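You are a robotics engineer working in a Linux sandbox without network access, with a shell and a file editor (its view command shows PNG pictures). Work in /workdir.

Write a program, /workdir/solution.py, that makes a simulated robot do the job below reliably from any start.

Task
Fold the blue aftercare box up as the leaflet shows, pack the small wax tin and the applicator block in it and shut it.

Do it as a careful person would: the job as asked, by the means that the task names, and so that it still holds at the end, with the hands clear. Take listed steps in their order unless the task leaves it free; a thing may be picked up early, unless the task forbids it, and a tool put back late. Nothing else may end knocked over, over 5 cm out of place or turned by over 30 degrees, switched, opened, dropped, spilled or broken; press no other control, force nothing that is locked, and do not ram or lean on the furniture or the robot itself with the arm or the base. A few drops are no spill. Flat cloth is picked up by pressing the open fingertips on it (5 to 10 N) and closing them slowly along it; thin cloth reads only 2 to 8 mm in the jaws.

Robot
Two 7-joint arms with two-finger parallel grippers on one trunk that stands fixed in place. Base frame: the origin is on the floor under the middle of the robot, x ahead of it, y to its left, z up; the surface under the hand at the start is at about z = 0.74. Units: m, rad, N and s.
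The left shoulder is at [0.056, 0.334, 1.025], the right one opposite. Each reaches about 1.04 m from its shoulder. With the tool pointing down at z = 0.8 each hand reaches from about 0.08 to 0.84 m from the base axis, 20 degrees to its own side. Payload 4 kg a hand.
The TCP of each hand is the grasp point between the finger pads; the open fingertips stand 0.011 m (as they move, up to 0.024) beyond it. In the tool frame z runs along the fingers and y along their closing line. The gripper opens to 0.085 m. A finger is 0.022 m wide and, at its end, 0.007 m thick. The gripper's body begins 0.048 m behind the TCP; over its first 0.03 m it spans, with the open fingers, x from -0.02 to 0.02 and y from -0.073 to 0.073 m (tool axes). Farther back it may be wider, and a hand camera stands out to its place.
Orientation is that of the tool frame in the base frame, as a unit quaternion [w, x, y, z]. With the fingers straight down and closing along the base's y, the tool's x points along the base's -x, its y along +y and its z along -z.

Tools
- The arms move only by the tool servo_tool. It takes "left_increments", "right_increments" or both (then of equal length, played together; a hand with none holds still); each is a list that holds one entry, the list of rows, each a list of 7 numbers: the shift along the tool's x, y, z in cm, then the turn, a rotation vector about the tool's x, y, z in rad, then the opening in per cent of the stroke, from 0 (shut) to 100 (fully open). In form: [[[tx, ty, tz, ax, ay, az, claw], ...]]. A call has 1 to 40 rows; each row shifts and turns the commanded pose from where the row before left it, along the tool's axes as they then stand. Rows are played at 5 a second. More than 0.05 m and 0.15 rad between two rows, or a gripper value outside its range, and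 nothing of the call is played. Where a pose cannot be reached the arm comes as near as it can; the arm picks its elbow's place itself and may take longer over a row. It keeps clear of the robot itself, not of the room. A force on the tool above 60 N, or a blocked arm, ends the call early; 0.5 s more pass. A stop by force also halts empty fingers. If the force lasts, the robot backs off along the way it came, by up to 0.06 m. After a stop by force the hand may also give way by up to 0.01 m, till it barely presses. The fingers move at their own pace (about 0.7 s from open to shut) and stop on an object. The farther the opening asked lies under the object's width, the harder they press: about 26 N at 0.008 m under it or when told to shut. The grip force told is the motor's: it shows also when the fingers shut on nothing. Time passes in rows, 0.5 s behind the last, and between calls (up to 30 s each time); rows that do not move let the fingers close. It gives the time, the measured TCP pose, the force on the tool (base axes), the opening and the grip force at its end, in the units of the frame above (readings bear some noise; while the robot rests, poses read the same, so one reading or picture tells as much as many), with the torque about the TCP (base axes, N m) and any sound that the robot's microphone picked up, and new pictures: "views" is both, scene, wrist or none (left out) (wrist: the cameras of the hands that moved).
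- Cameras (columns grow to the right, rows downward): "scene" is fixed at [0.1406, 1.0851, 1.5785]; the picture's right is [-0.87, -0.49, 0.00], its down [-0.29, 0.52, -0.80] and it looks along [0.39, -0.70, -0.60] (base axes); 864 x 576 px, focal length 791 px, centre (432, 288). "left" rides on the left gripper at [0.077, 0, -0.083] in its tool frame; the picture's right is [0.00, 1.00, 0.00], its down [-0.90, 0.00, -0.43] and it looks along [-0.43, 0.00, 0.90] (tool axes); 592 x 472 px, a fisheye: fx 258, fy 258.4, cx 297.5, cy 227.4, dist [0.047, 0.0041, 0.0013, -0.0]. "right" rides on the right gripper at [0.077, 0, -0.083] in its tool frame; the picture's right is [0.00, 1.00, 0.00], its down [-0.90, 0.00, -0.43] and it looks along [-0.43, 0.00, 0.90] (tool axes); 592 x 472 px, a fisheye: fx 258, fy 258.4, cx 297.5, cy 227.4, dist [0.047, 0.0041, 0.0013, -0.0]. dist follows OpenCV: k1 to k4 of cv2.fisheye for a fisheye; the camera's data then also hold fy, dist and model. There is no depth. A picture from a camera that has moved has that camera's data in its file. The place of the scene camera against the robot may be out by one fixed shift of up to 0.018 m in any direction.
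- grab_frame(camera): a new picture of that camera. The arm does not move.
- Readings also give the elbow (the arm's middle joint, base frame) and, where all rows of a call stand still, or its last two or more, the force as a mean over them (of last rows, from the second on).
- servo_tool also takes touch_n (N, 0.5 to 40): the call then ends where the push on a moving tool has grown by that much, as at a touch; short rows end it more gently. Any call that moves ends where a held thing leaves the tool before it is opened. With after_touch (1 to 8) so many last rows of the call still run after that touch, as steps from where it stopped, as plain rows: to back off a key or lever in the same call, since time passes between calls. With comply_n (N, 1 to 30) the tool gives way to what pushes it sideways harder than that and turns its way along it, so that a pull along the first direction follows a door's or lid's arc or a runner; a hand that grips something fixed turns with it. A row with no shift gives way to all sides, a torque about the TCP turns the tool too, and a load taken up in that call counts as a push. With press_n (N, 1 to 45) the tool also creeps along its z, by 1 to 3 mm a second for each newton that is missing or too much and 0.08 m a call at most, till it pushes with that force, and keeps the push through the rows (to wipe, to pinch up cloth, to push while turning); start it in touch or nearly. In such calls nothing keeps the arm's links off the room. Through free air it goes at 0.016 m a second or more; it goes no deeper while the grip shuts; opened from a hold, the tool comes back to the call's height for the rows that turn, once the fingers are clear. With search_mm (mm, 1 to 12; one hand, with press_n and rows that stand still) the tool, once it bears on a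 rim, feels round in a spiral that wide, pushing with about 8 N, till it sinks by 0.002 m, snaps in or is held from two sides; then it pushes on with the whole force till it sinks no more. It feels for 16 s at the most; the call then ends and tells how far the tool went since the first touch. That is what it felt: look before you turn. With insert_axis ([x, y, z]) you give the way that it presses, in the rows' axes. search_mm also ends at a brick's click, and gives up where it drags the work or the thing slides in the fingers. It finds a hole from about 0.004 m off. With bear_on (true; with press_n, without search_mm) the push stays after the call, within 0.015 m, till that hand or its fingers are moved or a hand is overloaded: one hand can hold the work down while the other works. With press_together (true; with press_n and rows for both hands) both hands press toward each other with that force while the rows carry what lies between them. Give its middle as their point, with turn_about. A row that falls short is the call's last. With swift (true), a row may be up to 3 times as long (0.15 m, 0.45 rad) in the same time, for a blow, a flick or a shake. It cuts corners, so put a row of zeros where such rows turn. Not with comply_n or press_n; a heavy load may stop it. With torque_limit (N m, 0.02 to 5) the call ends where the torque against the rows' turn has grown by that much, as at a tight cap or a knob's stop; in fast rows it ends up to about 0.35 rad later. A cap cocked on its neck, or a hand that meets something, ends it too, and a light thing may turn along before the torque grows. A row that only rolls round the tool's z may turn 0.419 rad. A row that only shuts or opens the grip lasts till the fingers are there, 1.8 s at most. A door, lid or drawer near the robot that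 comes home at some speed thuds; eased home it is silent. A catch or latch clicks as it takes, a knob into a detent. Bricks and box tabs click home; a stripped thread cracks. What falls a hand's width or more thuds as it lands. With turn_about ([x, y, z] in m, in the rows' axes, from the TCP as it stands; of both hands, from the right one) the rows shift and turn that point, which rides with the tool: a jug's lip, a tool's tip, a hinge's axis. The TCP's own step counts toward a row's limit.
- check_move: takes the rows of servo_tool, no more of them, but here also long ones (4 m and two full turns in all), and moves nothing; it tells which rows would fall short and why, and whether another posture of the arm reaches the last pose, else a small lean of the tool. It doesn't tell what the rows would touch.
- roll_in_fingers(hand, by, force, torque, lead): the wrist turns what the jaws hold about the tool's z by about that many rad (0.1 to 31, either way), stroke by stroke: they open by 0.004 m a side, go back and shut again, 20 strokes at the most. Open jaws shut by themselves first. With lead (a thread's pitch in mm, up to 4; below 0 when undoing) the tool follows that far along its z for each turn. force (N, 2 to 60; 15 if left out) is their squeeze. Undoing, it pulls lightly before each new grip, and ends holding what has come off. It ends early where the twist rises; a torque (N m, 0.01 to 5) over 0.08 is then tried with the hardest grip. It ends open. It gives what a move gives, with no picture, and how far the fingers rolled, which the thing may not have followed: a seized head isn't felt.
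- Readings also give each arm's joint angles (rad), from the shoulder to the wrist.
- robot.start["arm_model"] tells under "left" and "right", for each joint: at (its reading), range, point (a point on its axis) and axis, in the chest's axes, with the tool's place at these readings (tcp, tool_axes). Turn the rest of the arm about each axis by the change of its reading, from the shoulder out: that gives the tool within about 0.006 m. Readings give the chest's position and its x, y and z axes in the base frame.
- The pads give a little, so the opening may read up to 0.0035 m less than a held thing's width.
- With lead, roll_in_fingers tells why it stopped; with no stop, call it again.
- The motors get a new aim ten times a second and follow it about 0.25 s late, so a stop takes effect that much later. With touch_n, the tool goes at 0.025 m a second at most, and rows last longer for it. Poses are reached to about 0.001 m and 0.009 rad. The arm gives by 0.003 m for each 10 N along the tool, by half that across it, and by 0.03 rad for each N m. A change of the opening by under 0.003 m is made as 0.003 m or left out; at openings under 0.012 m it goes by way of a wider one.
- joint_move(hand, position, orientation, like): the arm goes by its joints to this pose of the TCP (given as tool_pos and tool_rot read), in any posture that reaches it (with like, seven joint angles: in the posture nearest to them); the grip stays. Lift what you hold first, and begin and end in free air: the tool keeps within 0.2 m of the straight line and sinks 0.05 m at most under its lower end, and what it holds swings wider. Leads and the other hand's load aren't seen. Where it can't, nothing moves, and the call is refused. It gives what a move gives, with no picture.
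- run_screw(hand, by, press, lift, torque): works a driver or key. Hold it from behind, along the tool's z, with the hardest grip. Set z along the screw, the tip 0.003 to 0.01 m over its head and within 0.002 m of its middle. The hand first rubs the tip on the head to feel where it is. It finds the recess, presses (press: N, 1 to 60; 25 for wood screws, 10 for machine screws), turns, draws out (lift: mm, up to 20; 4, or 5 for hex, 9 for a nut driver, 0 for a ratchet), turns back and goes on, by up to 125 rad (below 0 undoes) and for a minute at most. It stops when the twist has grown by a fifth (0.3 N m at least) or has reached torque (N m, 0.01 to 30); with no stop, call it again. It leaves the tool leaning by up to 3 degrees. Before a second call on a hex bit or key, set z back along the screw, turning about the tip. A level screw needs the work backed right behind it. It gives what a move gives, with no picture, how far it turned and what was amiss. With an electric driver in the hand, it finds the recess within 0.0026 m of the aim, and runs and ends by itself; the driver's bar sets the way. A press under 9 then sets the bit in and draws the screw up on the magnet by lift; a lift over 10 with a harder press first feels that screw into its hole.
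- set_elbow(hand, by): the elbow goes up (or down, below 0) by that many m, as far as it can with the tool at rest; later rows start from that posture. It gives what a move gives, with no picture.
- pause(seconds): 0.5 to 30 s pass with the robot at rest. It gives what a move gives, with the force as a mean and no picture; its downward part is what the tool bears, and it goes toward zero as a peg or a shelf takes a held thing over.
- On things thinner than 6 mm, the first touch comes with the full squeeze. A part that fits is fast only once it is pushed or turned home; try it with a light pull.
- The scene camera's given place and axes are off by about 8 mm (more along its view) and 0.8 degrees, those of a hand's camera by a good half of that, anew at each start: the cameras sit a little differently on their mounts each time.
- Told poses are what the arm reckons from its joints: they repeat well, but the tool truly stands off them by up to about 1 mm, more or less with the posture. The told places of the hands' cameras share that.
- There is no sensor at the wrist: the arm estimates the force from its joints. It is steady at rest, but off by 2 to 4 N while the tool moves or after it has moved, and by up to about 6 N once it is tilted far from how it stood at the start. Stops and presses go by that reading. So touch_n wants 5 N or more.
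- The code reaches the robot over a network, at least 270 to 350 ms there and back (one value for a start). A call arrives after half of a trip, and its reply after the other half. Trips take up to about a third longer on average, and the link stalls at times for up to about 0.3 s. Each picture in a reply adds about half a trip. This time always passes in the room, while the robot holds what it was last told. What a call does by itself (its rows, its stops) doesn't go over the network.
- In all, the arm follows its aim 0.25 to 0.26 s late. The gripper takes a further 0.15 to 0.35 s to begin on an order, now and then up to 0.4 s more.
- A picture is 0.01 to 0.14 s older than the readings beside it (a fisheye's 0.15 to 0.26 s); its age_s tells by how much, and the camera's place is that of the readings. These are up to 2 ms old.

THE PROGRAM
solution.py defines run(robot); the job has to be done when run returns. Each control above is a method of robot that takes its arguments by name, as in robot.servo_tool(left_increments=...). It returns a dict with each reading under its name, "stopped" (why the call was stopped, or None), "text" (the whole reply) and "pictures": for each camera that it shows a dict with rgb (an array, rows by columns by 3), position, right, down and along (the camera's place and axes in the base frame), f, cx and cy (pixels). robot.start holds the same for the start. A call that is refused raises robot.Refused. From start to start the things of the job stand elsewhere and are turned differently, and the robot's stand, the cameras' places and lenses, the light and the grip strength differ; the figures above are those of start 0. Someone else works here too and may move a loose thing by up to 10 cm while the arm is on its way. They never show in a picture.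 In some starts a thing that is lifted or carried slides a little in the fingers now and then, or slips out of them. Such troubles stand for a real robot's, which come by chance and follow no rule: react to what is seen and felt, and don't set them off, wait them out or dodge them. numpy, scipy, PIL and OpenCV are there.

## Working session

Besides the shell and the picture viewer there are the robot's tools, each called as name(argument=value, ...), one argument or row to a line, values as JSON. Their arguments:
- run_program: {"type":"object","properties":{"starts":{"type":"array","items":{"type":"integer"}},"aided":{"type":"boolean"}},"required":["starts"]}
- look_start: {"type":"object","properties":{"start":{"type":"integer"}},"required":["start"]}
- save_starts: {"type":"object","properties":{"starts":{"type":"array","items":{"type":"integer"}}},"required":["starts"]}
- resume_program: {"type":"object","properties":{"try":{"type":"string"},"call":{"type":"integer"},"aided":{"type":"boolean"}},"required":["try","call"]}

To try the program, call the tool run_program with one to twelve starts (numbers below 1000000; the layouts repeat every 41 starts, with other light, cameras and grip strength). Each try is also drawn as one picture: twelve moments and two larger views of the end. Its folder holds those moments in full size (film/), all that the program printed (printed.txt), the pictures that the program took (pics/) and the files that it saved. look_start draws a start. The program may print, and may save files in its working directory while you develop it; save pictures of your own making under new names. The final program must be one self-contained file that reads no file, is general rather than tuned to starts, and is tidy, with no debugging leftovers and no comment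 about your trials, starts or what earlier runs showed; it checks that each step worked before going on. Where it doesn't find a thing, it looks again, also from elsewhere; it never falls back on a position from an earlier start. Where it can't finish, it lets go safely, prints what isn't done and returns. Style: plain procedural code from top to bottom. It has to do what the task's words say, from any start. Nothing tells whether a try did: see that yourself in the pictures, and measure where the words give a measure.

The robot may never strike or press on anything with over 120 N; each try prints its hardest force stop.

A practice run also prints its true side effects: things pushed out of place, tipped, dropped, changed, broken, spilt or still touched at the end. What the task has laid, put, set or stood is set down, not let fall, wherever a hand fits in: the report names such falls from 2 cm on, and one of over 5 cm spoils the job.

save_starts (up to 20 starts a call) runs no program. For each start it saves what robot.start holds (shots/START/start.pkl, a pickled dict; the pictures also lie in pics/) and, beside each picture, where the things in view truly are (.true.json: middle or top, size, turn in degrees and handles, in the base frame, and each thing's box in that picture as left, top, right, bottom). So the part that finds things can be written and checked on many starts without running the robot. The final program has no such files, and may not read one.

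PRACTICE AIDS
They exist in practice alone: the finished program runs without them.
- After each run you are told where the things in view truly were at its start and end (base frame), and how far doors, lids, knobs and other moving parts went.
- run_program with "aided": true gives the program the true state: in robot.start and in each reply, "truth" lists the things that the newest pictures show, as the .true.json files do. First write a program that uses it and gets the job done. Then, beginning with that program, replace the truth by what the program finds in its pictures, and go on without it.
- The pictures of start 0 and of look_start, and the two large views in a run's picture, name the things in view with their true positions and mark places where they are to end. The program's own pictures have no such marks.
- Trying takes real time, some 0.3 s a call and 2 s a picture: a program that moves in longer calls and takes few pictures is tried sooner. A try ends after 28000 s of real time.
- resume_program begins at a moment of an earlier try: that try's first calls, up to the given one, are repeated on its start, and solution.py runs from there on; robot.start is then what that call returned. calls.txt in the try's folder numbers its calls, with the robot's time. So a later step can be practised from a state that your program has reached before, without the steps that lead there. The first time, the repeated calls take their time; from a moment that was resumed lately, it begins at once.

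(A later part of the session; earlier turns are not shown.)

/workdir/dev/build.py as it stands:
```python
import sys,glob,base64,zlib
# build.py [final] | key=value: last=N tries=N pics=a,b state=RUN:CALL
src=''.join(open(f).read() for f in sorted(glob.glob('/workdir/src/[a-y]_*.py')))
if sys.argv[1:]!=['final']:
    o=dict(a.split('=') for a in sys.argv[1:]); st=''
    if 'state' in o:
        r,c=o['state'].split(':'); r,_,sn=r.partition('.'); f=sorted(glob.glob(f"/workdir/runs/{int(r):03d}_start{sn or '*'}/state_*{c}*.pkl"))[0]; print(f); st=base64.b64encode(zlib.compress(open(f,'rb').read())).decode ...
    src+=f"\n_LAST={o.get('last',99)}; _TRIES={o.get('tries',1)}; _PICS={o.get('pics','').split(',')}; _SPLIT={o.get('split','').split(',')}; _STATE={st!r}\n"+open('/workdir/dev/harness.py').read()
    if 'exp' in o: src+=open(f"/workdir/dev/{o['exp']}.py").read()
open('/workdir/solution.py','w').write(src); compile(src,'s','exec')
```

```bash
cd /workdir && cat src/e_setout.py
```

```text
# ---------------------------------------------------------------- handling the tin and the block

def surveys():
    """Pictures of the table from one pair of viewpoints after another, and last from under the lid."""
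    for left, right in (((470, 275), (500, -55)), ((430, 600), (460, 150)), ((470, 80), (450, -420))):
        paths = {hand: [above(hand, 280), base_pose(*place, 280, spin, 85), STAY]
                 for hand, place, spin in (('left', left, 90), ('right', right, -90))}
        yield views_of(play(paths, views='both'))
    place = to_base((0, 200, 0))[:2]
    if under_lid(place):
        stand_aside(F)
        yield watch(B, ducking(B, place, 205, short=True))


def under_lid(place):
    x, y, _ = to_box((*place, TABLE))
    return box.angle.get('back', 0) > 10 and abs(x) < 105 and 100 < y < 300


def in_tray(place):
    return box.angle.get('front', 0) > 80 and abs(to_box((*place, TABLE))).max() < 78


def reach_to(hand, place):
    return np.linalg.norm(place - SHOULDER[hand][:2], axis=-1)


def hand_for(place):
    """The hand with the easier way to a place; the other one makes room."""
    hand, other = (B, F) if under_lid(place) else sorted((F, B), key=lambda key: max(640, reach_to(key, place)))
    stand_aside(other)
    return hand


def reaching(hand, place, height, short=False):
    """Shut fingers over a place, or so far short that they do not hide it; the farther, the more they lean."""
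    arm = rz(heading(place - SHOULDER[hand][:2]))
    lean = np.interp(reach_to(hand, place), (400, 560, 730, 890), (8, 25, 25, 55))
    shortfall = 95 + height * sin(lean - 30) + max(0, reach_to(hand, place) - 1000)
    point = vec(*place, TABLE + height) - arm[:, 0] * short * shortfall
    return at(to_box(point), box.axes.T @ arm @ ry(-lean) @ ACROSS @ mirror(), 0, HEEL)


def ducking(hand, place, height, short=False):
    """The same for a place under the lid: the fingers come in flat from behind."""
    behind = 1.2 * max(0, height - 20) + 40 * short
    return at(to_box((*place, TABLE + height)) + (0, behind, 0), rx(-50 * end_of(hand)) @ ACROSS, 0, (0, -7, 0))


def approach_to(place):
    return ducking if under_lid(place) else reaching


def around(place):
    return np.stack(np.meshgrid(*[np.arange(-170, 171)] * 2, indexing='ij'), -1) + place


def hover_over(name):
    """Go to a loose thing and see it from above; if it is gone, search the table for it."""
    elsewhere = surveys()
    for _ in range(6):
        place = room.things[name]
        hand = hand_for(place)
        views = watch(hand, above(hand, 230), approach_to(place)(hand, place, 205, short=True))
        seen = find_thing(views, name, around(place))
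        if seen and np.linalg.norm(seen[0] - place) < 50 and (hand == B or not under_lid(seen[0])):
            return hand, *seen
        if not seen and not any(find_thing(views, name) for views in elsewhere):
            break
    raise Trouble(f'the {name} was not found')


def confirm(views, name):
    """See a thing once more, from close by, just before touching it."""
    place = room.things[name]
    seen = find_thing(views, name, around(place))
    if not seen or np.linalg.norm(seen[0] - place) > 25:
        raise Trouble(f'the {name} is no longer where it was')
    return seen


def card_points():
    """Points along the edges of the box as it is folded now, in the base frame."""
    rots, shifts = panel_places(box.origin, box.axes, box.angle)
    return np.einsum('nij,nj->ni', rots[EDGE_PANEL], EDGE_POINT) + shifts[EDGE_PANEL]


def card_gap(places, lowest=0, highest=999):
    """How far places lie from those edges of the box that are between two heights."""
    card = card_points() - (0, 0, TABLE)
    return cKDTree(card[(card[:, 2] > lowest) & (card[:, 2] < highest), :2]).query(places)[0]


def other_gap(places, name):
    other = next(key for key in SIZE if key != name)
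    return np.linalg.norm(places - room.things[other], axis=-1) - RADIUS[other]


def free_spot(name, hand, reserved=None):
    """The nearest place where the thing is easy to take: off reserved places, or else with a clear way to it."""
    start, radius = room.things[name], RADIUS[name]
    spots = MAP[::2, ::2][(room.inside > 55)[::2, ::2]]

    def gaps(places):
        return np.array([card_gap(places, 0, 45), on_map(room.clear, places), other_gap(places, name)]) - radius

    reach = reach_to(hand, spots)
    margins = [650 - reach, reach - 420, on_map(room.clear, spots) - 125, card_gap(spots, 62) - 125,
               *(gaps(spots) - 45)]
    if reserved is not None:
        margins += [3 * (cKDTree(reserved).query(spots)[0] - radius - 30)]
    else:
        for share in np.linspace(0.1, 0.9, 9):
            margins += [*3 * (gaps(start + (spots - start) * share) - np.minimum(gaps(start[None]) - 4, 10))]
    cost = np.linalg.norm(spots - start, axis=1) - 20 * np.minimum(margins, 0).sum(0)
    return spots[cost.argmin()]


def slide_thing(hand, name, goal):
    """Slide a loose thing with a fingertip on its top."""
    over = approach_to(room.things[name])
    place, _ = confirm(watch(hand, over(hand, room.things[name], 85, short=True)), name)
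    go(hand, over(hand, place, 70), over(hand, place, 30))
    if not go(hand, over(hand, place, 6), step=4, touch_n=5)['stopped']:
        raise Trouble(f'the {name} is no longer where it was')
    top = 6 + (aimed(hand) - over(hand, place, 6)[0])[2]
    level = top - 1 - 5 * softness_of(hand)
    end = goal + 5 * (goal - place) / (1 + np.linalg.norm(goal - place))
    go(hand, *[over(hand, point, level) for point in np.linspace(place, end, 8)], STAY,
       over(hand, end, top + 10), over(hand, end, 70), step=10)
    room.things[name] = goal


def best_grip(name, hand, place, yaw):
    """The room to spare for the fingers and the camera, and the upright grip that has most of it."""
    half = SIZE[name][1] / 2
    choices = []
    for spin in np.arange(0, 360, 15 if name == 'tin' else 180) + yaw:
        rot = rz(spin) @ DOWN
        fingers = place + np.outer((-half - 22, -half - 8, half + 8, half + 22), rot[:2, 1])
        body = place + vec((100, 0), (50, 0), (0, 0), (-65, 0), (0, 75), (0, -75)) @ rot[:2, :2].T
        spare = min(*card_gap(fingers, 8) - 13, *card_gap(body, 62) - 20, *on_map(room.clear, body),
                    *other_gap(fingers[1:3], name) - 10, 25)
        twist = abs(wrap(spin - MIDDLE_SPIN[hand]))
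        choices.append((spare - 0.02 * twist - 5 * max(0, twist - 135), spare, spin))
    _, spare, spin = max(choices)
    return spare, base_pose(*place, 0, spin, 0)[1]


def take(name, hand, place, yaw):
    """Grip a thing from above, first sliding it to where that can be done; tell with which hand."""
    for _ in range(4):
        spare, rot = best_grip(name, hand, place, yaw)
        if spare > 0 and reach_to(hand, place) < 685 and not under_lid(place):
            break
        slide_thing(hand, name, to_base(PACKED_AT[name])[:2] if in_tray(place) else free_spot(name, hand))
        hand, place, yaw = hover_over(name)
    else:
        raise Trouble(f'the {name} does not lie free to be taken')
    width = SIZE[name][1]
    place, yaw = confirm(watch(hand, at(to_box((*place, TABLE + 200)), rot, 85),
                               at(to_box((*place, TABLE + 115)), rot, 85)), name)
    rot = best_grip(name, hand, place, yaw)[1] if name == 'block' else rot
    gap = width + (10 if in_tray(place) else 22)
    place, _ = confirm(watch(hand, *[at(to_box((*place, TABLE + z)), rot, gap) for z in (75, 62, 50, 38)]), name)
    x, y, _ = to_box((*place, TABLE))
    if go(hand, at((x, y, 30), rot, gap), (at((x, y, 5 + 3 * in_tray(place)), rot, width)[0], rot, gap),
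          step=5, touch_n=10)['stopped']:
        raise Trouble(f'the fingers did not get down round the {name}')
    go(hand, *jaws(width - 12))
    if not holds(hand) or opening(hand) > width + 5:
        go(hand, *jaws(gap))
        raise Trouble(f'the {name} did not come into the fingers')
    return hand


def carry(hand, name, goal, rot=None):
    """Take the load to above a place of the box frame, low over the table and rising only over the card."""
    card = to_box(card_points())
    now = box.axes.T @ arms.aim[hand][1] @ mirror()
    rot = now if rot is None else rot
    spins = [lean_and_spin(hand, box.axes @ each @ mirror())[1] * mirror()[1, 1] for each in (now, rot)]
    path = []
    for t in np.linspace(0, 1, 16):
        point = aimed(hand)[:2] * (1 - t) + goal[:2] * t
        apart = np.maximum(np.linalg.norm(card[:, :2] - point, axis=1) - 70, 0)
        path.append((vec(*point, max(45, (card[:, 2] + 45 - 1.5 * apart).max())),
                     rz((spins[0] - spins[1]) * (1 - t)) @ rot, None))
    try:
        return views_of(go(hand, *path, STAY, STAY, step=25, carrying=True, views='wrist'))
    finally:
        room.things[name] = measured(hand)[0][:2]


def set_down(hand, name):
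    """Lower the load till it stands, let go of it and look at it."""
    go(hand, (vec(*aimed(hand)[:2], 21), None, None), step=5, touch_n=8, carrying=True)
    if aimed(hand)[2] > 42:
        raise Trouble(f'the {name} did not go down to its place')
    go(hand, *jaws(SIZE[name][1] + 8), above(hand, 100), step=12)
    return confirm(watch(hand, above(hand, 130), (None, None, 85)), name)


# ---------------------------------------------------------------- setting out

def slide_box(spot, yaw):
    """Slide and turn the blank with the fingertips of both hands."""
    grips = {F: vec(0, -105, 0), B: vec(0, 175, 0)}

    def over(hand, height, share=0.0):
        place = (box.origin + rz(swing * share) @ box.axes @ grips[hand])[:2] + way * share
        return reaching(hand, place, height)

    def look_from(height):
        paths = {hand: [above(hand, height), over(hand, height), STAY, STAY] for hand in grips}
        return views_of(play(paths, views='wrist'))

    way, swing = vec(0, 0), 0
    for attempt in range(4):
        inspect(look_from(190), cameras=tuple(grips))
        way, swing = spot - box.origin[:2], wrap(yaw - heading(box.axes[:, 0]))
        length = np.linalg.norm(way) + 2.5 * abs(swing)
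        if np.linalg.norm(way) < 10 + 5 * attempt and abs(swing) < 3 + attempt:
            return
        if not fit(look_from(45)):
            raise Trouble('the blank is no longer where it was')
        play({hand: [over(hand, 7)] for hand in grips}, step=15)
        shares = np.linspace(0, 1.03 + 6 / length, int(length / 8) + 3)
        paths = {hand: [over(hand, 7, share) for share in shares] for hand in grips}
        travel = {hand: np.linalg.norm(path[-1][0] - path[0][0]) for hand, path in paths.items()}
        for hand, path in paths.items():
            bear(hand, 7 + 13 * (travel[hand] / max(travel.values())) ** 2)  # the blank pivots under the lighter hand
            paths[hand] = [(point + aimed(hand) - path[0][0], rot, gap) for point, rot, gap in path]
        play(paths)
        for hand in grips:
            let_go(hand, 60)
        box.origin, box.axes = vec(*spot, TABLE), rz(swing) @ box.axes
    raise Trouble('the blank does not follow the fingers')


def find_all():
    """Find the blank, the tin and the block, and map the table round them."""
    global F, B
    views = [] if room.things else views_of(arms.robot.start)
    for more in surveys():
        views += more
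        if find_blank(views) and all(find_thing(views, name) for name in SIZE):
            F, B = ('right', 'left') if np.linalg.det(box.axes) > 0 else ('left', 'right')
            return map_table(views)
    raise Trouble('the blank, the tin and the block were not all found')


def set_out():
    """Slide the blank to where both arms reach it, clearing its way first, and true the cameras on it."""
    for hand in SHOULDER:
        unwind(hand)
    for _ in range(4):
        find_all()
        spot, yaw, way = choose_workplace()
        in_the_way = [name for name, place in room.things.items()
                      if np.linalg.norm(way - place, axis=1).min() < RADIUS[name] + 10]
        if not in_the_way:
            break
        name = max(in_the_way, key=lambda key: np.linalg.norm(room.things[key] - box.origin[:2]))
        hand = take(name, *hover_over(name))
        carry(hand, name, to_box((*free_spot(name, hand, way), TABLE)))
        set_down(hand, name)
    else:
        raise Trouble('there is no room for the blank')
    slide_box(spot, yaw)

    views = []
    for front, back in (
            (at((0, -80, 170), outward(B), 85), at((0, 220, 170), outward(F), 85)),
            (at((-75, -55, 110), ACROSS, 85), at((-75, 175, 110), ACROSS, 85)),
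            (at((0, -30, 90), outward(F, 20), 0), at((0, 130, 150), outward(B, 10), 0))):
        views += views_of(play({F: [above(F, 170), front, STAY, STAY], B: [above(B, 170), back, STAY, STAY]},
                               views='wrist'))
    if not find_blank(views):
        raise Trouble('the blank did not lie still')
```

```bash
cd /workdir && cat src/f_fold.py src/g_pack.py
```

```text
# ---------------------------------------------------------------- folding the tray

WALLS = [('side', s) for s in SIDES]
WINGS = [('wing', s) for s in SIDES]


def overlook(hand):
    return watch(hand, above(hand, 100), at((0, end_of(hand) * 90, 140), outward(hand, 8), 0))


def lift_edge(hand, rot, spot, edge, inward, length, angle, push=14, squeeze=19):
    """Press a finger's pad against a cut edge that lies on the table and swing the panel up."""
    def pad(inset, height):
        return at((*(edge + inset * inward), height), rot, 40, spot)

    dig = (box.axes @ (*inward, 0))[0] * push / 8  # pushing away from the robot drives the tip down
    holding = aimed(arms.holder)
    go(hand, pad(-9, 65), pad(-9, 10), STAY, pad(-9, 3), pad(-9, -3), STAY, STAY, step=25)
    table = np.clip(yielded(hand)[2] - 3, -1, 2.5)
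    for level in (table + 0.5, table - 0.7):
        play({hand: [pad(-9, level), pad(-4, level), pad(-2, level), pad(0.5, level), pad(push, level + dig), STAY],
              arms.holder: [STAY] * 7 + [(holding - (push - 8) * vec(*inward, 0), None, None)]}, step=3)
        give = min(-yielded(hand)[:2] @ inward + 1.5, push + 5)
        if give > 3.5:
            break
        play({hand: [pad(push, 9), pad(-9, 9), pad(-9, level - 1)], arms.holder: [(holding, None, None)]}, step=6)
    else:
        raise Trouble('the finger slid over the edge')
    arc = []
    for a in (1, 2, 3, 4, *np.linspace(6, angle, 15)):
        radius = length - min(give, squeeze) * (1 - max(0, a - 30) / 80)
        arc.append(pad(push - give + length - radius * cos(a) + min(3, a / 10),
                       level + dig + min(a / 3, 4) - max(0, a - 20) / 10 + radius * sin(a)))
    play({hand: [*arc, STAY], arms.holder: [STAY] * 15 + [(holding, None, None)]}, step=12)


def lift_side(s):
    rot, spot = outward(B, 18, 9 * s), (11, 20 * s, 0)
    go(B, at((s * 135, 45, 90), rot, 40, spot))
    lift_edge(B, rot, spot, vec(s * 127.5, 15), vec(-s, 0), 51, 78)
    go(B, at((s * 137, 15, 52), rot, 40, spot), step=12)


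def bend_side(s):
    """Card springs back by about half, so a crease that is to stand upright is bent nearly double."""
    rot, spot = outward(B, 20, 12 * s), (11, -7 * s, 0)

    def push(a):
        return at((s * (76.5 + 37 * cos(a) + 1.5 * sin(a)), 50, 1.5 + 37 * sin(a) - 1.5 * cos(a)), rot, 0, spot)

    go(B, at((s * 135, 50, 75), rot, 0, spot), STAY, at((s * 135, 50, 8), rot, 0, spot), step=25)
    go(B, *map(push, np.linspace(15, 163 + 3 * s, 17)), *dwell(11), *map(push, range(150, 64, -12)), step=12)


def fold_sides():
    inspect(overlook(B), *WALLS)
    hold_floor(F, -5, 35, 28)
    for _ in range(8):
        inspect(overlook(B), *WALLS)
        low = [s for s in SIDES if box.angle['side', s] < 80]
        if not low:
            return let_go(F, 40)
        (lift_side if box.angle['side', low[0]] < 20 else bend_side)(low[0])
    raise Trouble('a side does not stand')


def fold_ear(hand, s):
    e, side = end_of(hand), box.angle['side', s]

    def push(a, height=14):
        normal = vec(s * cos(a), e * sin(a))
        point = vec(s * (76.5 + 13 * cos(side)), e * 78.2) + 45 * vec(-s * sin(a), e * cos(a))
        point += normal * (1.5 + abs(normal) @ (8, 11))
        return at((*point, height), outward(hand, 14, -s * np.clip((a - 95) / 3, 0, 20)), 0)

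    first = box.angle['ear', s, e] - 25 - 0.8 * max(0, 85 - side)
    go(hand, above(hand, 100), push(first, 75), push(first), step=25)
    go(hand, *map(push, np.linspace(first, 163, 18)), *dwell(7), *map(push, np.linspace(150, 62, 8)),
       push(62, 75), step=14)
    box.angle['ear', s, e] = 88


def fold_ears(hand):
    holder = F if hand == B else B
    ears = [('ear', s, end_of(hand)) for s in SIDES]
    inspect(overlook(hand), *WALLS, *ears)
    hold_floor(holder, end_of(holder) * 38, 30, 22)
    for _ in range(3):
        inspect(overlook(hand), *WALLS, *ears)
        loose = [ear for ear in ears if box.angle[ear] < 78]
        if not loose:
            return
        for ear in loose:
            fold_ear(hand, ear[1])
    raise Trouble('an ear does not stay folded in')


def fold_back_ears():
    fold_ears(B)
    let_go(F, 90)


def fold_front_ears():
    fold_ears(F)


def raise_front():
    """Stand the end panel up, take it, and swing the front wall up with it."""
    if arms.holder != B:
        inspect(overlook(F), 'front', 'inner')
        hold_floor(B, 38, 30, 22)
    if box.angle.get('front', 0) > 25:
        return
    rot, spot = rx(9) @ ACROSS, (0, 20, 0)

    def carry(a, gap=0):
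        return at((0, -81.5 - 54.4 * cos(a), 29 + 53 * sin(a)), rot, gap)

    go(F, at((0, -196, 110), outward(F, 8), 40), at((0, -196, 80), rot, 40, spot))
    lift_edge(F, rot, spot, vec(0, -188), vec(0, 1), 51, 84)
    go(F, at((0, -139, 29), rot, 40, spot), at((0, -139, 29), rot, 20, (0, 10, 0)), carry(0), *jaws(0), step=8)
    if opening(F) < 1.5:
        raise Trouble('the end panel did not come up')
    go(F, *map(carry, range(5, 91, 5)), *dwell(4))
    if opening(F) < 1.5:
        raise Trouble('the end panel slipped out of the fingers')
    go(F, *map(carry, (80, 70, 60)))
    go(F, *jaws(30), at((0, -109, 115), rot, 30), step=15)
    box.angle.update(front=50, inner=22)


def roll_over():
    """F rolls the end panel over the ears till it holds the doubled front wall."""
    def roll(front, fold):
        """A fingertip curls up if it is shoved along the card, so it keeps to one spot of the panel."""
        point = vec(25, -81.6, 1.5) + rx(-front) @ (vec(0, -57, 0) + rx(-fold) @ (0, -41, 0))
        gap = 4 + 41 * sin(max(fold, 90))
        return at(point, rx(np.interp(fold, (45, 90, 165), (25, 14, 0))) @ ACROSS, gap, (0, -gap / 2, 0))

    def outer_finger(y, z, lean, gap):
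        return at((25, y, z), rx(lean) @ ACROSS, gap, (0, gap / 2, 0))

    rest = np.clip(box.angle.get('top', 0) + box.angle['inner'], 20, 90)
    if rest < 60:
        go(F, above(F, 130), at((25, -180, 130), rx(25) @ ACROSS, 45), roll(25, rest), step=25)
        rise = [roll(front, rest) for front in range(30, 91, 10)]
    else:
        go(F, above(F, 130), outer_finger(-150, 110, 30, 80), outer_finger(-145, 28, 30, 80), step=25)
        rise = [outer_finger(*pose) for pose in np.linspace((-85, 38, 30, 80), (-87, 42, 45, 47), 10)]
    go(F, *rise, *[roll(90, a) for a in np.arange(rest, 105, 8)],
       *[roll(90, a) for a in (110, 120, 128, 135) for _ in range(3)], at((25, -69, 12), ACROSS, 33), STAY, step=7)
    for _ in range(4):
        go(F, at((25, -73, 11), ACROSS, 24), at((25, -78.4, 11), ACROSS, 9), *jaws(0), STAY, step=3)
        if opening(F) < 13:
            break
        go(F, at((25, opening(F) / 2 - 84, 11), ACROSS, opening(F) + 6), *dwell(1), step=3)
    if not 7 < opening(F) < 13:
        raise Trouble('the end panel did not roll over')


def press_tabs():
    """B presses on the top of the doubled wall while F eases its grip, so that the tabs find their slots."""
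    press = rz(-45) @ ry(-35) @ DOWN
    let_go(B, 90)
    go(B, at((-70, 30, 120), press, 0))
    arms.clicks = 0
    for push in (42, 46, 50, 54):
        fit(watch(B, at((-75, -55, 100), press, 0)), widths=(8, 5, 3))
        go(B, at((-52, -75.5, 62), press, 0, TOE))
        bear(B, push)
        on_top = (aimed(B) + yielded(B))[2] > 75
        for gap in (14, 0, 14, 0):
            if on_top and arms.clicks < 2:
                go(F, *jaws(gap))
        let_go(B, 95)
        if arms.clicks >= 2:
            break
    go(F, *jaws(30), above(F, 110), step=15)
    go(B, at((-75, -55, 100), press, 0), at((-70, 120, 170), press, 40))
    if arms.clicks < 2:
        raise Trouble('the tabs did not click home')


def lock_front():
    if arms.holder != B:
        inspect(overlook(F), *WALLS, 'front', 'inner')
        hold_floor(B, 38, 30, 22)
    try:
        roll_over()
        box.angle.update({'front': 90, 'top': 80, 'inner': 98, **dict.fromkeys(WALLS, 88)})
        press_tabs()
    except Trouble:
        box.angle.update(front=50, top=30, inner=68)
        raise
    box.angle.update({'front': 90, 'top': 92, 'inner': 88, **dict.fromkeys(WALLS, 90),
                      ('ear', -1, -1): 90, ('ear', 1, -1): 90})


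# ---------------------------------------------------------------- folding the lid

RESTING = (31, 14)  # about where the back wall and the lid stay by themselves once raised


def lid_grip(back, lid, gap=0, along=138):
    """B on the middle of the lid's end, its fingers along the lid."""
    return at(on_lid(back, lid, 0, along, 0), rx(back + lid - 90) @ ACROSS, gap)


def swing_lid(start, end):
    return [lid_grip(*angles) for angles in np.linspace(start, end, 12)]


def hold_tray(*creases):
    """F holds the tray down and B looks at the lid."""
    if arms.holder != F:
        inspect(watch(B, above(B, 250), at((-70, 190, 230), ACROSS, 85)), *creases)
        hold_floor(F, -32, 25, 22)
    inspect(watch(B, above(B, 250), at((-70, 190, 230), ACROSS, 85)), *creases)


def raise_back():
    hold_tray('back', 'lid')
    if box.angle['back'] + box.angle['lid'] < 6:
        rot, spot = rx(-9) @ ACROSS, (0, -20, 0)
        lift_edge(B, rot, spot, vec(0, 327.5), vec(0, -1), 195, 45, push=9, squeeze=4.5)
        go(B, *[at(on_lid(0, a, 0, along, 0), rot, 40, spot) for a, along in ((35, 194), (28, 220))], step=12)
    rot = rx(-45) @ ACROSS

    def under(lid, along, gap):
        return at(on_lid(0, lid, 0, along, -2), rot, gap, (0, -gap / 2, 0))

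    go(B, under(25, 235, 85), under(3.5, 215, 85), under(3.5, 183, 85), under(15, 182, 85), under(25, 175, 60),
       under(35, 160, 40), under(45, 138, 30), under(45, 138, 15), lid_grip(0, 45), *jaws(0), step=15)
    if opening(B) < 1.5:
        raise Trouble('the lid did not come into the fingers')
    go(B, *swing_lid((0, 45), (88, 2)), *dwell(1), *swing_lid((88, 2), RESTING))
    if opening(B) < 1.5:
        raise Trouble('the lid slipped out of the fingers')
    go(B, *jaws(60), lid_grip(*RESTING, 60, 230))
    box.angle['back'], box.angle['lid'] = RESTING


def see_lid(*creases):
    """The angles of the back wall and the lid; if these have sunk too low to be taken, they are raised."""
    hold_tray('back', 'lid', *creases)
    if box.angle['back'] + box.angle['lid'] < 28:
        raise_back()
        hold_tray('back', 'lid', *creases)
    return box.angle['back'], box.angle['lid']


def break_wing(s, back, lid):
    """B takes a wing from its end and rolls it about its crease."""
    def roll(a, gap=0, along=108):
        point = on_lid(back, lid, s * (72 + 26 * cos(a)), along, 26 * sin(a))
        return at(point, rx(back + lid - 90) @ rz(-s * a) @ ACROSS, gap)

    go(B, roll(0, 70, 235), roll(0, 70), *jaws(0), STAY)
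    if opening(B) < 1.5:
        raise Trouble('a wing did not come into the fingers')
    go(B, *map(roll, range(7, 113, 7)), STAY, *map(roll, range(104, 55, -8)))
    go(B, *jaws(20), roll(56, 20, 235))
    box.angle['wing', s] = 56


def bend_wing(s, back, lid):
    """F presses a wing over against the lid that B holds."""
    def touch(x, off, tilt=8):
        return at(on_lid(back, lid, s * x, 112, off), rx(back + lid) @ ry(s * tilt) @ outward(F, -12), 0,
                  (-11, 7 * s, 0))

    def push(a):
        radius = 28 + max(0, a - 130) / 8
        return touch(72 + radius * cos(a) + 1.5 * sin(a), radius * sin(a) - 1.5 * cos(a))

    go(F, touch(110, 65, 4), touch(110, 18))
    go(F, *map(push, np.linspace(40, 174, 18)), *dwell(8), *map(push, range(160, 69, -15)), touch(92, 70, 0),
       step=12)
    box.angle['wing', s] = 90


def fold_wings():
    rest, upright = see_lid(*WINGS), (73, 17)
    for s in SIDES:
        if box.angle['wing', s] < 40:
            break_wing(s, rest[0] + 2, rest[1] + 2)
            rest = see_lid(*WINGS)
    go(B, lid_grip(*rest, 75, 235), lid_grip(*rest, 75), *jaws(0), STAY)
    if opening(B) < 1.5:
        raise Trouble('the lid did not come into the fingers')
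    go(B, *swing_lid(rest, upright), STAY)
    let_go(F, 95)
    go(F, at((0, -60, 130), outward(F, 40), 0), at((0, -10, 160), outward(F, 78), 0))
    for s in SIDES:
        if box.angle['wing', s] < 85:
            bend_wing(s, *upright)
    go(F, at((0, -40, 140), outward(F, 60), 0))
    go(B, *swing_lid(upright, RESTING))
    go(B, *jaws(50), lid_grip(*RESTING, 50, 235))
    box.angle['back'], box.angle['lid'] = RESTING
    hold_tray('back', 'lid', *WINGS)
    if min(box.angle[wing] for wing in WINGS) < 85:
        raise Trouble('a wing does not stay folded')


def fold_flap():
    """Fold the flap only a little past square: its spring is what will keep the lid shut."""
    if arms.holder != F:
        see_lid('flap')

    def grip(back, lid, flap, gap=0, out=13):
        point = on_lid(back, lid, 0, 153, 0) + rx(back + lid + flap) @ (0, out, 0)
        return at(point, rx(back + lid + flap - 90) @ ACROSS, gap)

    start = [box.angle.get(name, 0) for name in ('back', 'lid', 'flap')]
    folded, raised, rest = (12, 18, 100), (52, 14, 55), (*RESTING, 55)
    go(B, grip(*start, 70, 80), grip(*start, 70), *jaws(0), STAY)
    if opening(B) < 1.5:
        raise Trouble('the flap did not come into the fingers')
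    go(B, *[grip(*a) for a in np.linspace(start, folded, 15)], STAY, STAY,
       *[grip(*a) for a in np.linspace(folded, raised, 8)], *[grip(*a) for a in np.linspace(raised, rest, 5)])
    go(B, *jaws(30), grip(*rest, 30, 70))
    box.angle['flap'] = 55
    hold_tray('back', 'lid', 'flap')
    if box.angle['flap'] < 35:
        raise Trouble('the flap does not stay folded')
    clear_hands()


# ---------------------------------------------------------------- packing

def is_packed(name, place, yaw):
    """Whether the thing lies where the flap, the wings and the fingers all get past it."""
    x, y, _ = abs(to_box((*place, TABLE)) - PACKED_AT[name])
    return x < 18 and y < 8 and (name == 'tin' or abs(wrap(yaw - heading(box.axes[:, 0]), 180)) < 20)


def look_at_box():
    play({hand: [above(hand, 230)] for hand in (F, B)})
    paths = {F: [at((0, -110, 215), outward(F, 10), 70), at((0, -110, 150), outward(F, 10), 70), STAY, STAY],
             B: [at((-70, 150, 230), ACROSS, 85), STAY, STAY]}
    inspect(views_of(play(paths, views='wrist')), 'back', 'lid')


def pack(name):
    look_at_box()
    hand, place, yaw = hover_over(name)
    if is_packed(name, place, yaw):
        return
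    hand = take(name, hand, place, yaw)
    taken_from = measured(hand)[0]
    rot = ACROSS if name == 'block' else outward(hand) @ rz(180)
    try:
        for _ in range(3):
            inspect(carry(hand, name, PACKED_AT[name], rot))
            if np.linalg.norm((aimed(hand) - PACKED_AT[name])[:2]) < 4:
                break
        seen = set_down(hand, name)
    except Trouble:
        if holds(hand):
            carry(hand, name, to_box(taken_from))
        raise
    if not is_packed(name, *seen):
        raise Trouble(f'the {name} does not lie well in the box')


def pack_tin():
    pack('tin')


def pack_block():
    pack('block')


# ---------------------------------------------------------------- shutting

def straddle(lid):
    """B's rear finger stays behind the back wall while its front finger pushes the lid to this angle."""
    rear = vec(0, 81.5, 40)
    front = min((on_lid(90, lid, 0, along, -1.5) for along in np.arange(60, 100, 0.25)),
                key=lambda point: abs(np.linalg.norm(point - rear) - 86))
    return at(rear, rx(-heading((rear[1] - front[1], front[2] - rear[2]))) @ ACROSS, 85, (0, -42.5, 0))


def tuck_flap(bend):
    """F bends the flap in and leads it behind the front wall while B lowers the lid; tell if it went in."""
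    def fingertips(y, z):
        return at((0, y, z), outward(F, 42), 0, HEEL)

    def tuck(lid, flap):
        crease = on_lid(90, lid, 0, 153, 0)
        return fingertips(*(crease + rx(90 + lid + flap) @ (0, min(28, crease[2] - 69), -1.5))[1:])

    go(F, fingertips(-130, 155), fingertips(-84, 152), STAY)
    go(F, fingertips(-84, 124), *[tuck(60, flap) for flap in (75, 86, 96, 106)], STAY, step=6)
    lids = np.linspace(60, 79, 12)
    flaps = np.interp(lids, (60, 69, 74, 79), (106, bend, bend, 100))
    play({B: list(map(straddle, lids)), F: list(map(tuck, lids, flaps))})
    view, = watch(F, fingertips(-100, 72), fingertips(-125, 120), at((-70, -85, 160), ACROSS, 0))
    outside = to_base([[(x, -94, 62) for x in range(-40, 41, 10)]])
    return np.median(sample(view.blue, project(view, outside))) < 0.1


def shut():
    def stop(y, z):
        return at((0, y, z), outward(F, 42), 70, HEEL)

    def behind(y, z, lean):
        return at((0, y, z), rx(-lean) @ ACROSS, 85, (0, -42.5, 0))

    look_at_box()
    go(F, stop(-105, 80), stop(-95, 45), stop(-86, 45), step=20)
    go(B, behind(365, 200, 40), behind(365, 15, 50), STAY)
    go(B, behind(230, 15, 55), behind(150, 18, 60), behind(108, 20, 64), behind(94, 28, 62), straddle(60), STAY, step=12)
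    go(F, stop(-125, 55))
    for bend in (112, 120, 128):
        if tuck_flap(bend):
            break
        go(B, *map(straddle, range(76, 59, -4)))
    else:
        raise Trouble('the flap did not go in behind the front wall')
    go(B, *map(straddle, range(80, 92)), STAY)
    go(F, at((0, -90, 130), outward(F, 20), 0, TOE))
    go(F, *[at((0, -55, z), outward(F, 20), 0, TOE) for z in (75, 60, 56, 53, 52)], *dwell(10), step=12)
    go(B, (aimed(B) + (0, 12, 10), None, None), (aimed(B) + (0, 20, 50), None, None), step=6)
    let_go(F, 110)
    box.angle.update(back=89, lid=92, flap=88)
    look_at_box()
    if box.angle['lid'] < 80:
        raise Trouble('the lid does not stay down')


STEPS = (('set the blank out', set_out), ('fold up the sides', fold_sides),
         ('fold in the back ears', fold_back_ears), ('fold in the front ears', fold_front_ears),
         ('raise the front wall', raise_front), ('roll the front wall over and lock it', lock_front),
         ('raise the back wall', raise_back), ('fold the wings', fold_wings), ('fold the flap', fold_flap),
         ('pack the tin', pack_tin), ('pack the block', pack_block), ('shut the lid', shut))


def run(robot):
    arms.robot, arms.reading = robot, robot.start
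    arms.aim = {hand: (*measured(hand), min(85, opening(hand))) for hand in SHOULDER}
    for number, (task, step) in enumerate(STEPS):
        for _ in range(TRIES):
            try:
                step()
                break
            except Trouble as trouble:
                print(f'Trying to {task}: {trouble}')
                clear_hands()
        else:
            print('Not done:', '; '.join(name for name, _ in STEPS[number:]))
            return
    print('The box is folded, packed and shut.')
```

```bash
cd /workdir && python3 dev/build.py tries=4 && cat dev/harness.py && cat dev/l && ls runs | tail -8 && df -h . | tail -1
```

```text
# ======== dev harness (not part of the final program)
import pickle as _pk, base64 as _b64, sys as _sys, json as _json
np.set_printoptions(precision=1,suppress=True,linewidth=200)
_D=SimpleNamespace(calls=0,T={},log=open('dev.log','w'),t=0,insp=[])
_N={'front wall':'front','wall top':'top','inner wall':'inner','back wall':'back','lid':'lid','lid flap':'flap'}
for _s,_w in((-1,'left'),(1,'right')):
    _N[_w+' side']=('side',_s); _N[_w+' lid wing']=('wing',_s); _N[_w+' front ear']=('ear',_s,-1); _N[_w+' back ear']=('ear',_s,1)
def _p(*a): print(*a,file=_D.log,flush=True)
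def _nm(k): return k if isinstance(k,str) else k[0][0]+''.join('-+'[x>0] for x in k[1:])
def _ang():
    m=int(mirror()[1,1]); return {(k if isinstance(k,str) else (k[0],k[1]*m,*k[2:])):_D.T[n]['now'] for n,k in _N.items() if n in _D.T}
def _tb():
    b=_D.T.get('blue aftercare box')
    return '' if not b else f"box{to_box(np.array(b['centre'])*1000)} {wrap(b['yaw']+90-heading(box.axes[:,1])):.1f}d t{b['tilt']}"
class _Rob:
    def __init__(s,r): s.r=r; s.start=r.start; s.Refused=r.Refused; s.old={}
    def __getattr__(s,n):
        def f(**k):
            fr=_sys._getframe(1); names=[]
            while fr and fr.f_code.co_name not in('run','g'):
                if fr.f_code.co_name not in('play','go','watch','look','<listcomp>'): names.append(f'{fr.f_code.co_name}')
                fr=fr.f_back
            if n=='servo_tool' and 'views' not in k and set(names[:1])&set(_PICS): k['views']='wrist'
            r=getattr(s.r,n)(**k); _D.calls+=1
            new={t['name'].replace('blue aftercare box ',''):t for t in r.get('truth') or []}
            if r['pictures']: _D.T={**{n:t for n,t in _D.T.items() if 'now' not in t},**new}
            o=f"{_D.calls} {r.get('time_s',0):.0f}s {'<'.join(names[:2])}"
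            if n=='servo_tool':
                arms.reading=r
                for h in(F,B):
                    if h+'_increments' in k and h!=arms.holder: o+=f" {'F' if h==F else 'B'}{to_box(measured(h)[0])} e{yielded(h)} f{force(h).round()} o{opening(h):.1f}/{r[h+'_finger_force']:.0f}"
                if arms.holder: o+=f" hold{to_box(measured(arms.holder)[0])[:2]}{force(arms.holder).round()}"
                o+=' '+(r['stopped'] or '')[:90]+' '.join(l[:170] for l in r['text'].split('\n') if not l.startswith(('time_s','left_','right_','chest','left joints','right joints','stopped in','stops so')))
            _p(o.replace('. ',' ').replace('.]',']').replace('  ',' '))
            if new and r['pictures']:
                a=_ang(); _p('     T',' '.join(f'{_nm(k)}={v:.1f}' for k,v in a.items() if abs(v-s.old.get(k,0))>0.45),_tb()); s.old.update(a)
            return r
        return f
_inspect=inspect
def inspect(views,*cr,**kw):
    _D.insp.append(dict(call=_D.calls,views=[(v.name,v.data) for v in views],box=_pk.dumps(box),mount=dict(mount),cr=cr,T=dict(_D.T),ang=_ang())); _pk.dump(_D.insp[-1],open(f'insp_{_D.calls:03d}.pkl','wb'))
    try: _inspect(views,*cr,**kw)
    finally: a=_ang(); _p('   SEE',_tb(),' '.join(f'{_nm(k)} {box.angle.get(k,0):.0f}/{a.get(k,-99):.0f}' for k in cr))
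_find=find_thing
def find_thing(views,name,*a):
    r=_find(views,name,*a); t=_D.T.get({'tin':'small wax tin','block':'applicator block'}[name])
    if a: _pk.dump(dict(views=[(v.name,v.data) for v in views],name=name,at=a[0][170,170],mount=dict(mount),T=t,r=r),open(f'find_{_D.calls:03d}.pkl','wb'))
    _p('   SEE',name,r and r[0],r and t and (r[0]-np.array(t['centre'][:2])*1000,round(wrap(r[1]-t['yaw'],180)),t['centre'][2],t['tilt'])); return r
def _wrap(i,f):
    def g():
        _pk.dump((box,mount,room,arms.aim,arms.holder,F,B,_D.calls,i),open(f'state_{_D.calls:03d}_{f.__name__}.pkl','wb'))
        _p(f'== {f.__name__} at call {_D.calls}',box.origin[:2],f'{heading(box.axes[:,0]):.1f}',*([mount['left'],mount['right']] if i==1 else []))
        _p('   J',*[np.array(arms.reading.get(h+'_joint angles',[0])) for h in(F,B)])
        try: f()
        except Trouble as e: _p('== TROUBLE',e); raise
    return g
_run=run
def run(robot):
    global STEPS,F,B,TRIES
    first=0; TRIES=_TRIES
    steps=[(n,_wrap(i,f)) for i,(n,f) in enumerate(STEPS)]
    if _STATE:
        import zlib
        b,m,r,aim,holder,F,B,_D.calls,first=_pk.loads(zlib.decompress(_b64.b64decode(_STATE)))
        vars(box).update(vars(b)); mount.update(m); vars(room).update(vars(r))
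        def restore(): arms.aim=aim; arms.holder=holder
        STEPS=[('restore',restore)]+([('experiment',experiment)] if 'experiment' in globals() else steps[first:_LAST])
    else: STEPS=steps[:_LAST]
    _run(_Rob(robot))

def peek(*c): look(*(c or (B,)))
def mark(name='mark',i=0): _pk.dump((box,mount,room,arms.aim,arms.holder,F,B,_D.calls,i),open(f'state_{_D.calls:03d}_{name}.pkl','wb'))

_go=go
def go(hand,*w,**k):
    if _sys._getframe(1).f_code.co_name in _SPLIT:
        for i in range(1,len(w)-1):
            if w[i] is STAY and w[i-1] is STAY and w[i+1] is not STAY:
                _go(hand,*w[:i+1],**{**k,'views':'wrist'}); return _go(hand,*w[i+1:],**k)
    return _go(hand,*w,**k)

_rows=rows_for; _W=open('wrists.txt','w')
def rows_for(hand,poses):
    fr=_sys._getframe(1); st=''
    while fr:
        if fr.f_code.co_name=='g': st=fr.f_locals['f'].__name__
        fr=fr.f_back
    for p,r,_ in poses: print(st,'F' if hand==F else 'B',*to_box(p-310*r[:,2]).round().astype(int),file=_W)
    _W.flush(); return _rows(hand,poses)
#!/bin/bash
# l run[:start] [from-regex] [nlines] [width]
r=${1%%.*}; s=""; [[ $1 == *.* ]] && s="start${1##*.}"
d=$(ls -d /workdir/runs/$(printf %03d $r)_${s:-*} | tail -1); echo $d
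sed -n "/${2:-.}/,\$p" $d/dev.log | head -${3:-400} | sed -E 's/stopped in row ([0-9]+) \([a-z]+ hand\): the force on the tool changed.*/TOUCH \1/; s/stopped in row ([0-9]+) \([a-z]+ hand\): the held thing left.*/LEFT \1/; s/\[ +/[/g; s/ +/ /g; s/-0([] ])/0\1/g; s/ \]/]/g' | cut -c1-${4:-170}
086_start17
087_start17
088_start10
088_start11
088_start17
088_start30
088_start36
088_start5
/dev/vda        252G  3.2G   78G   4% /
```

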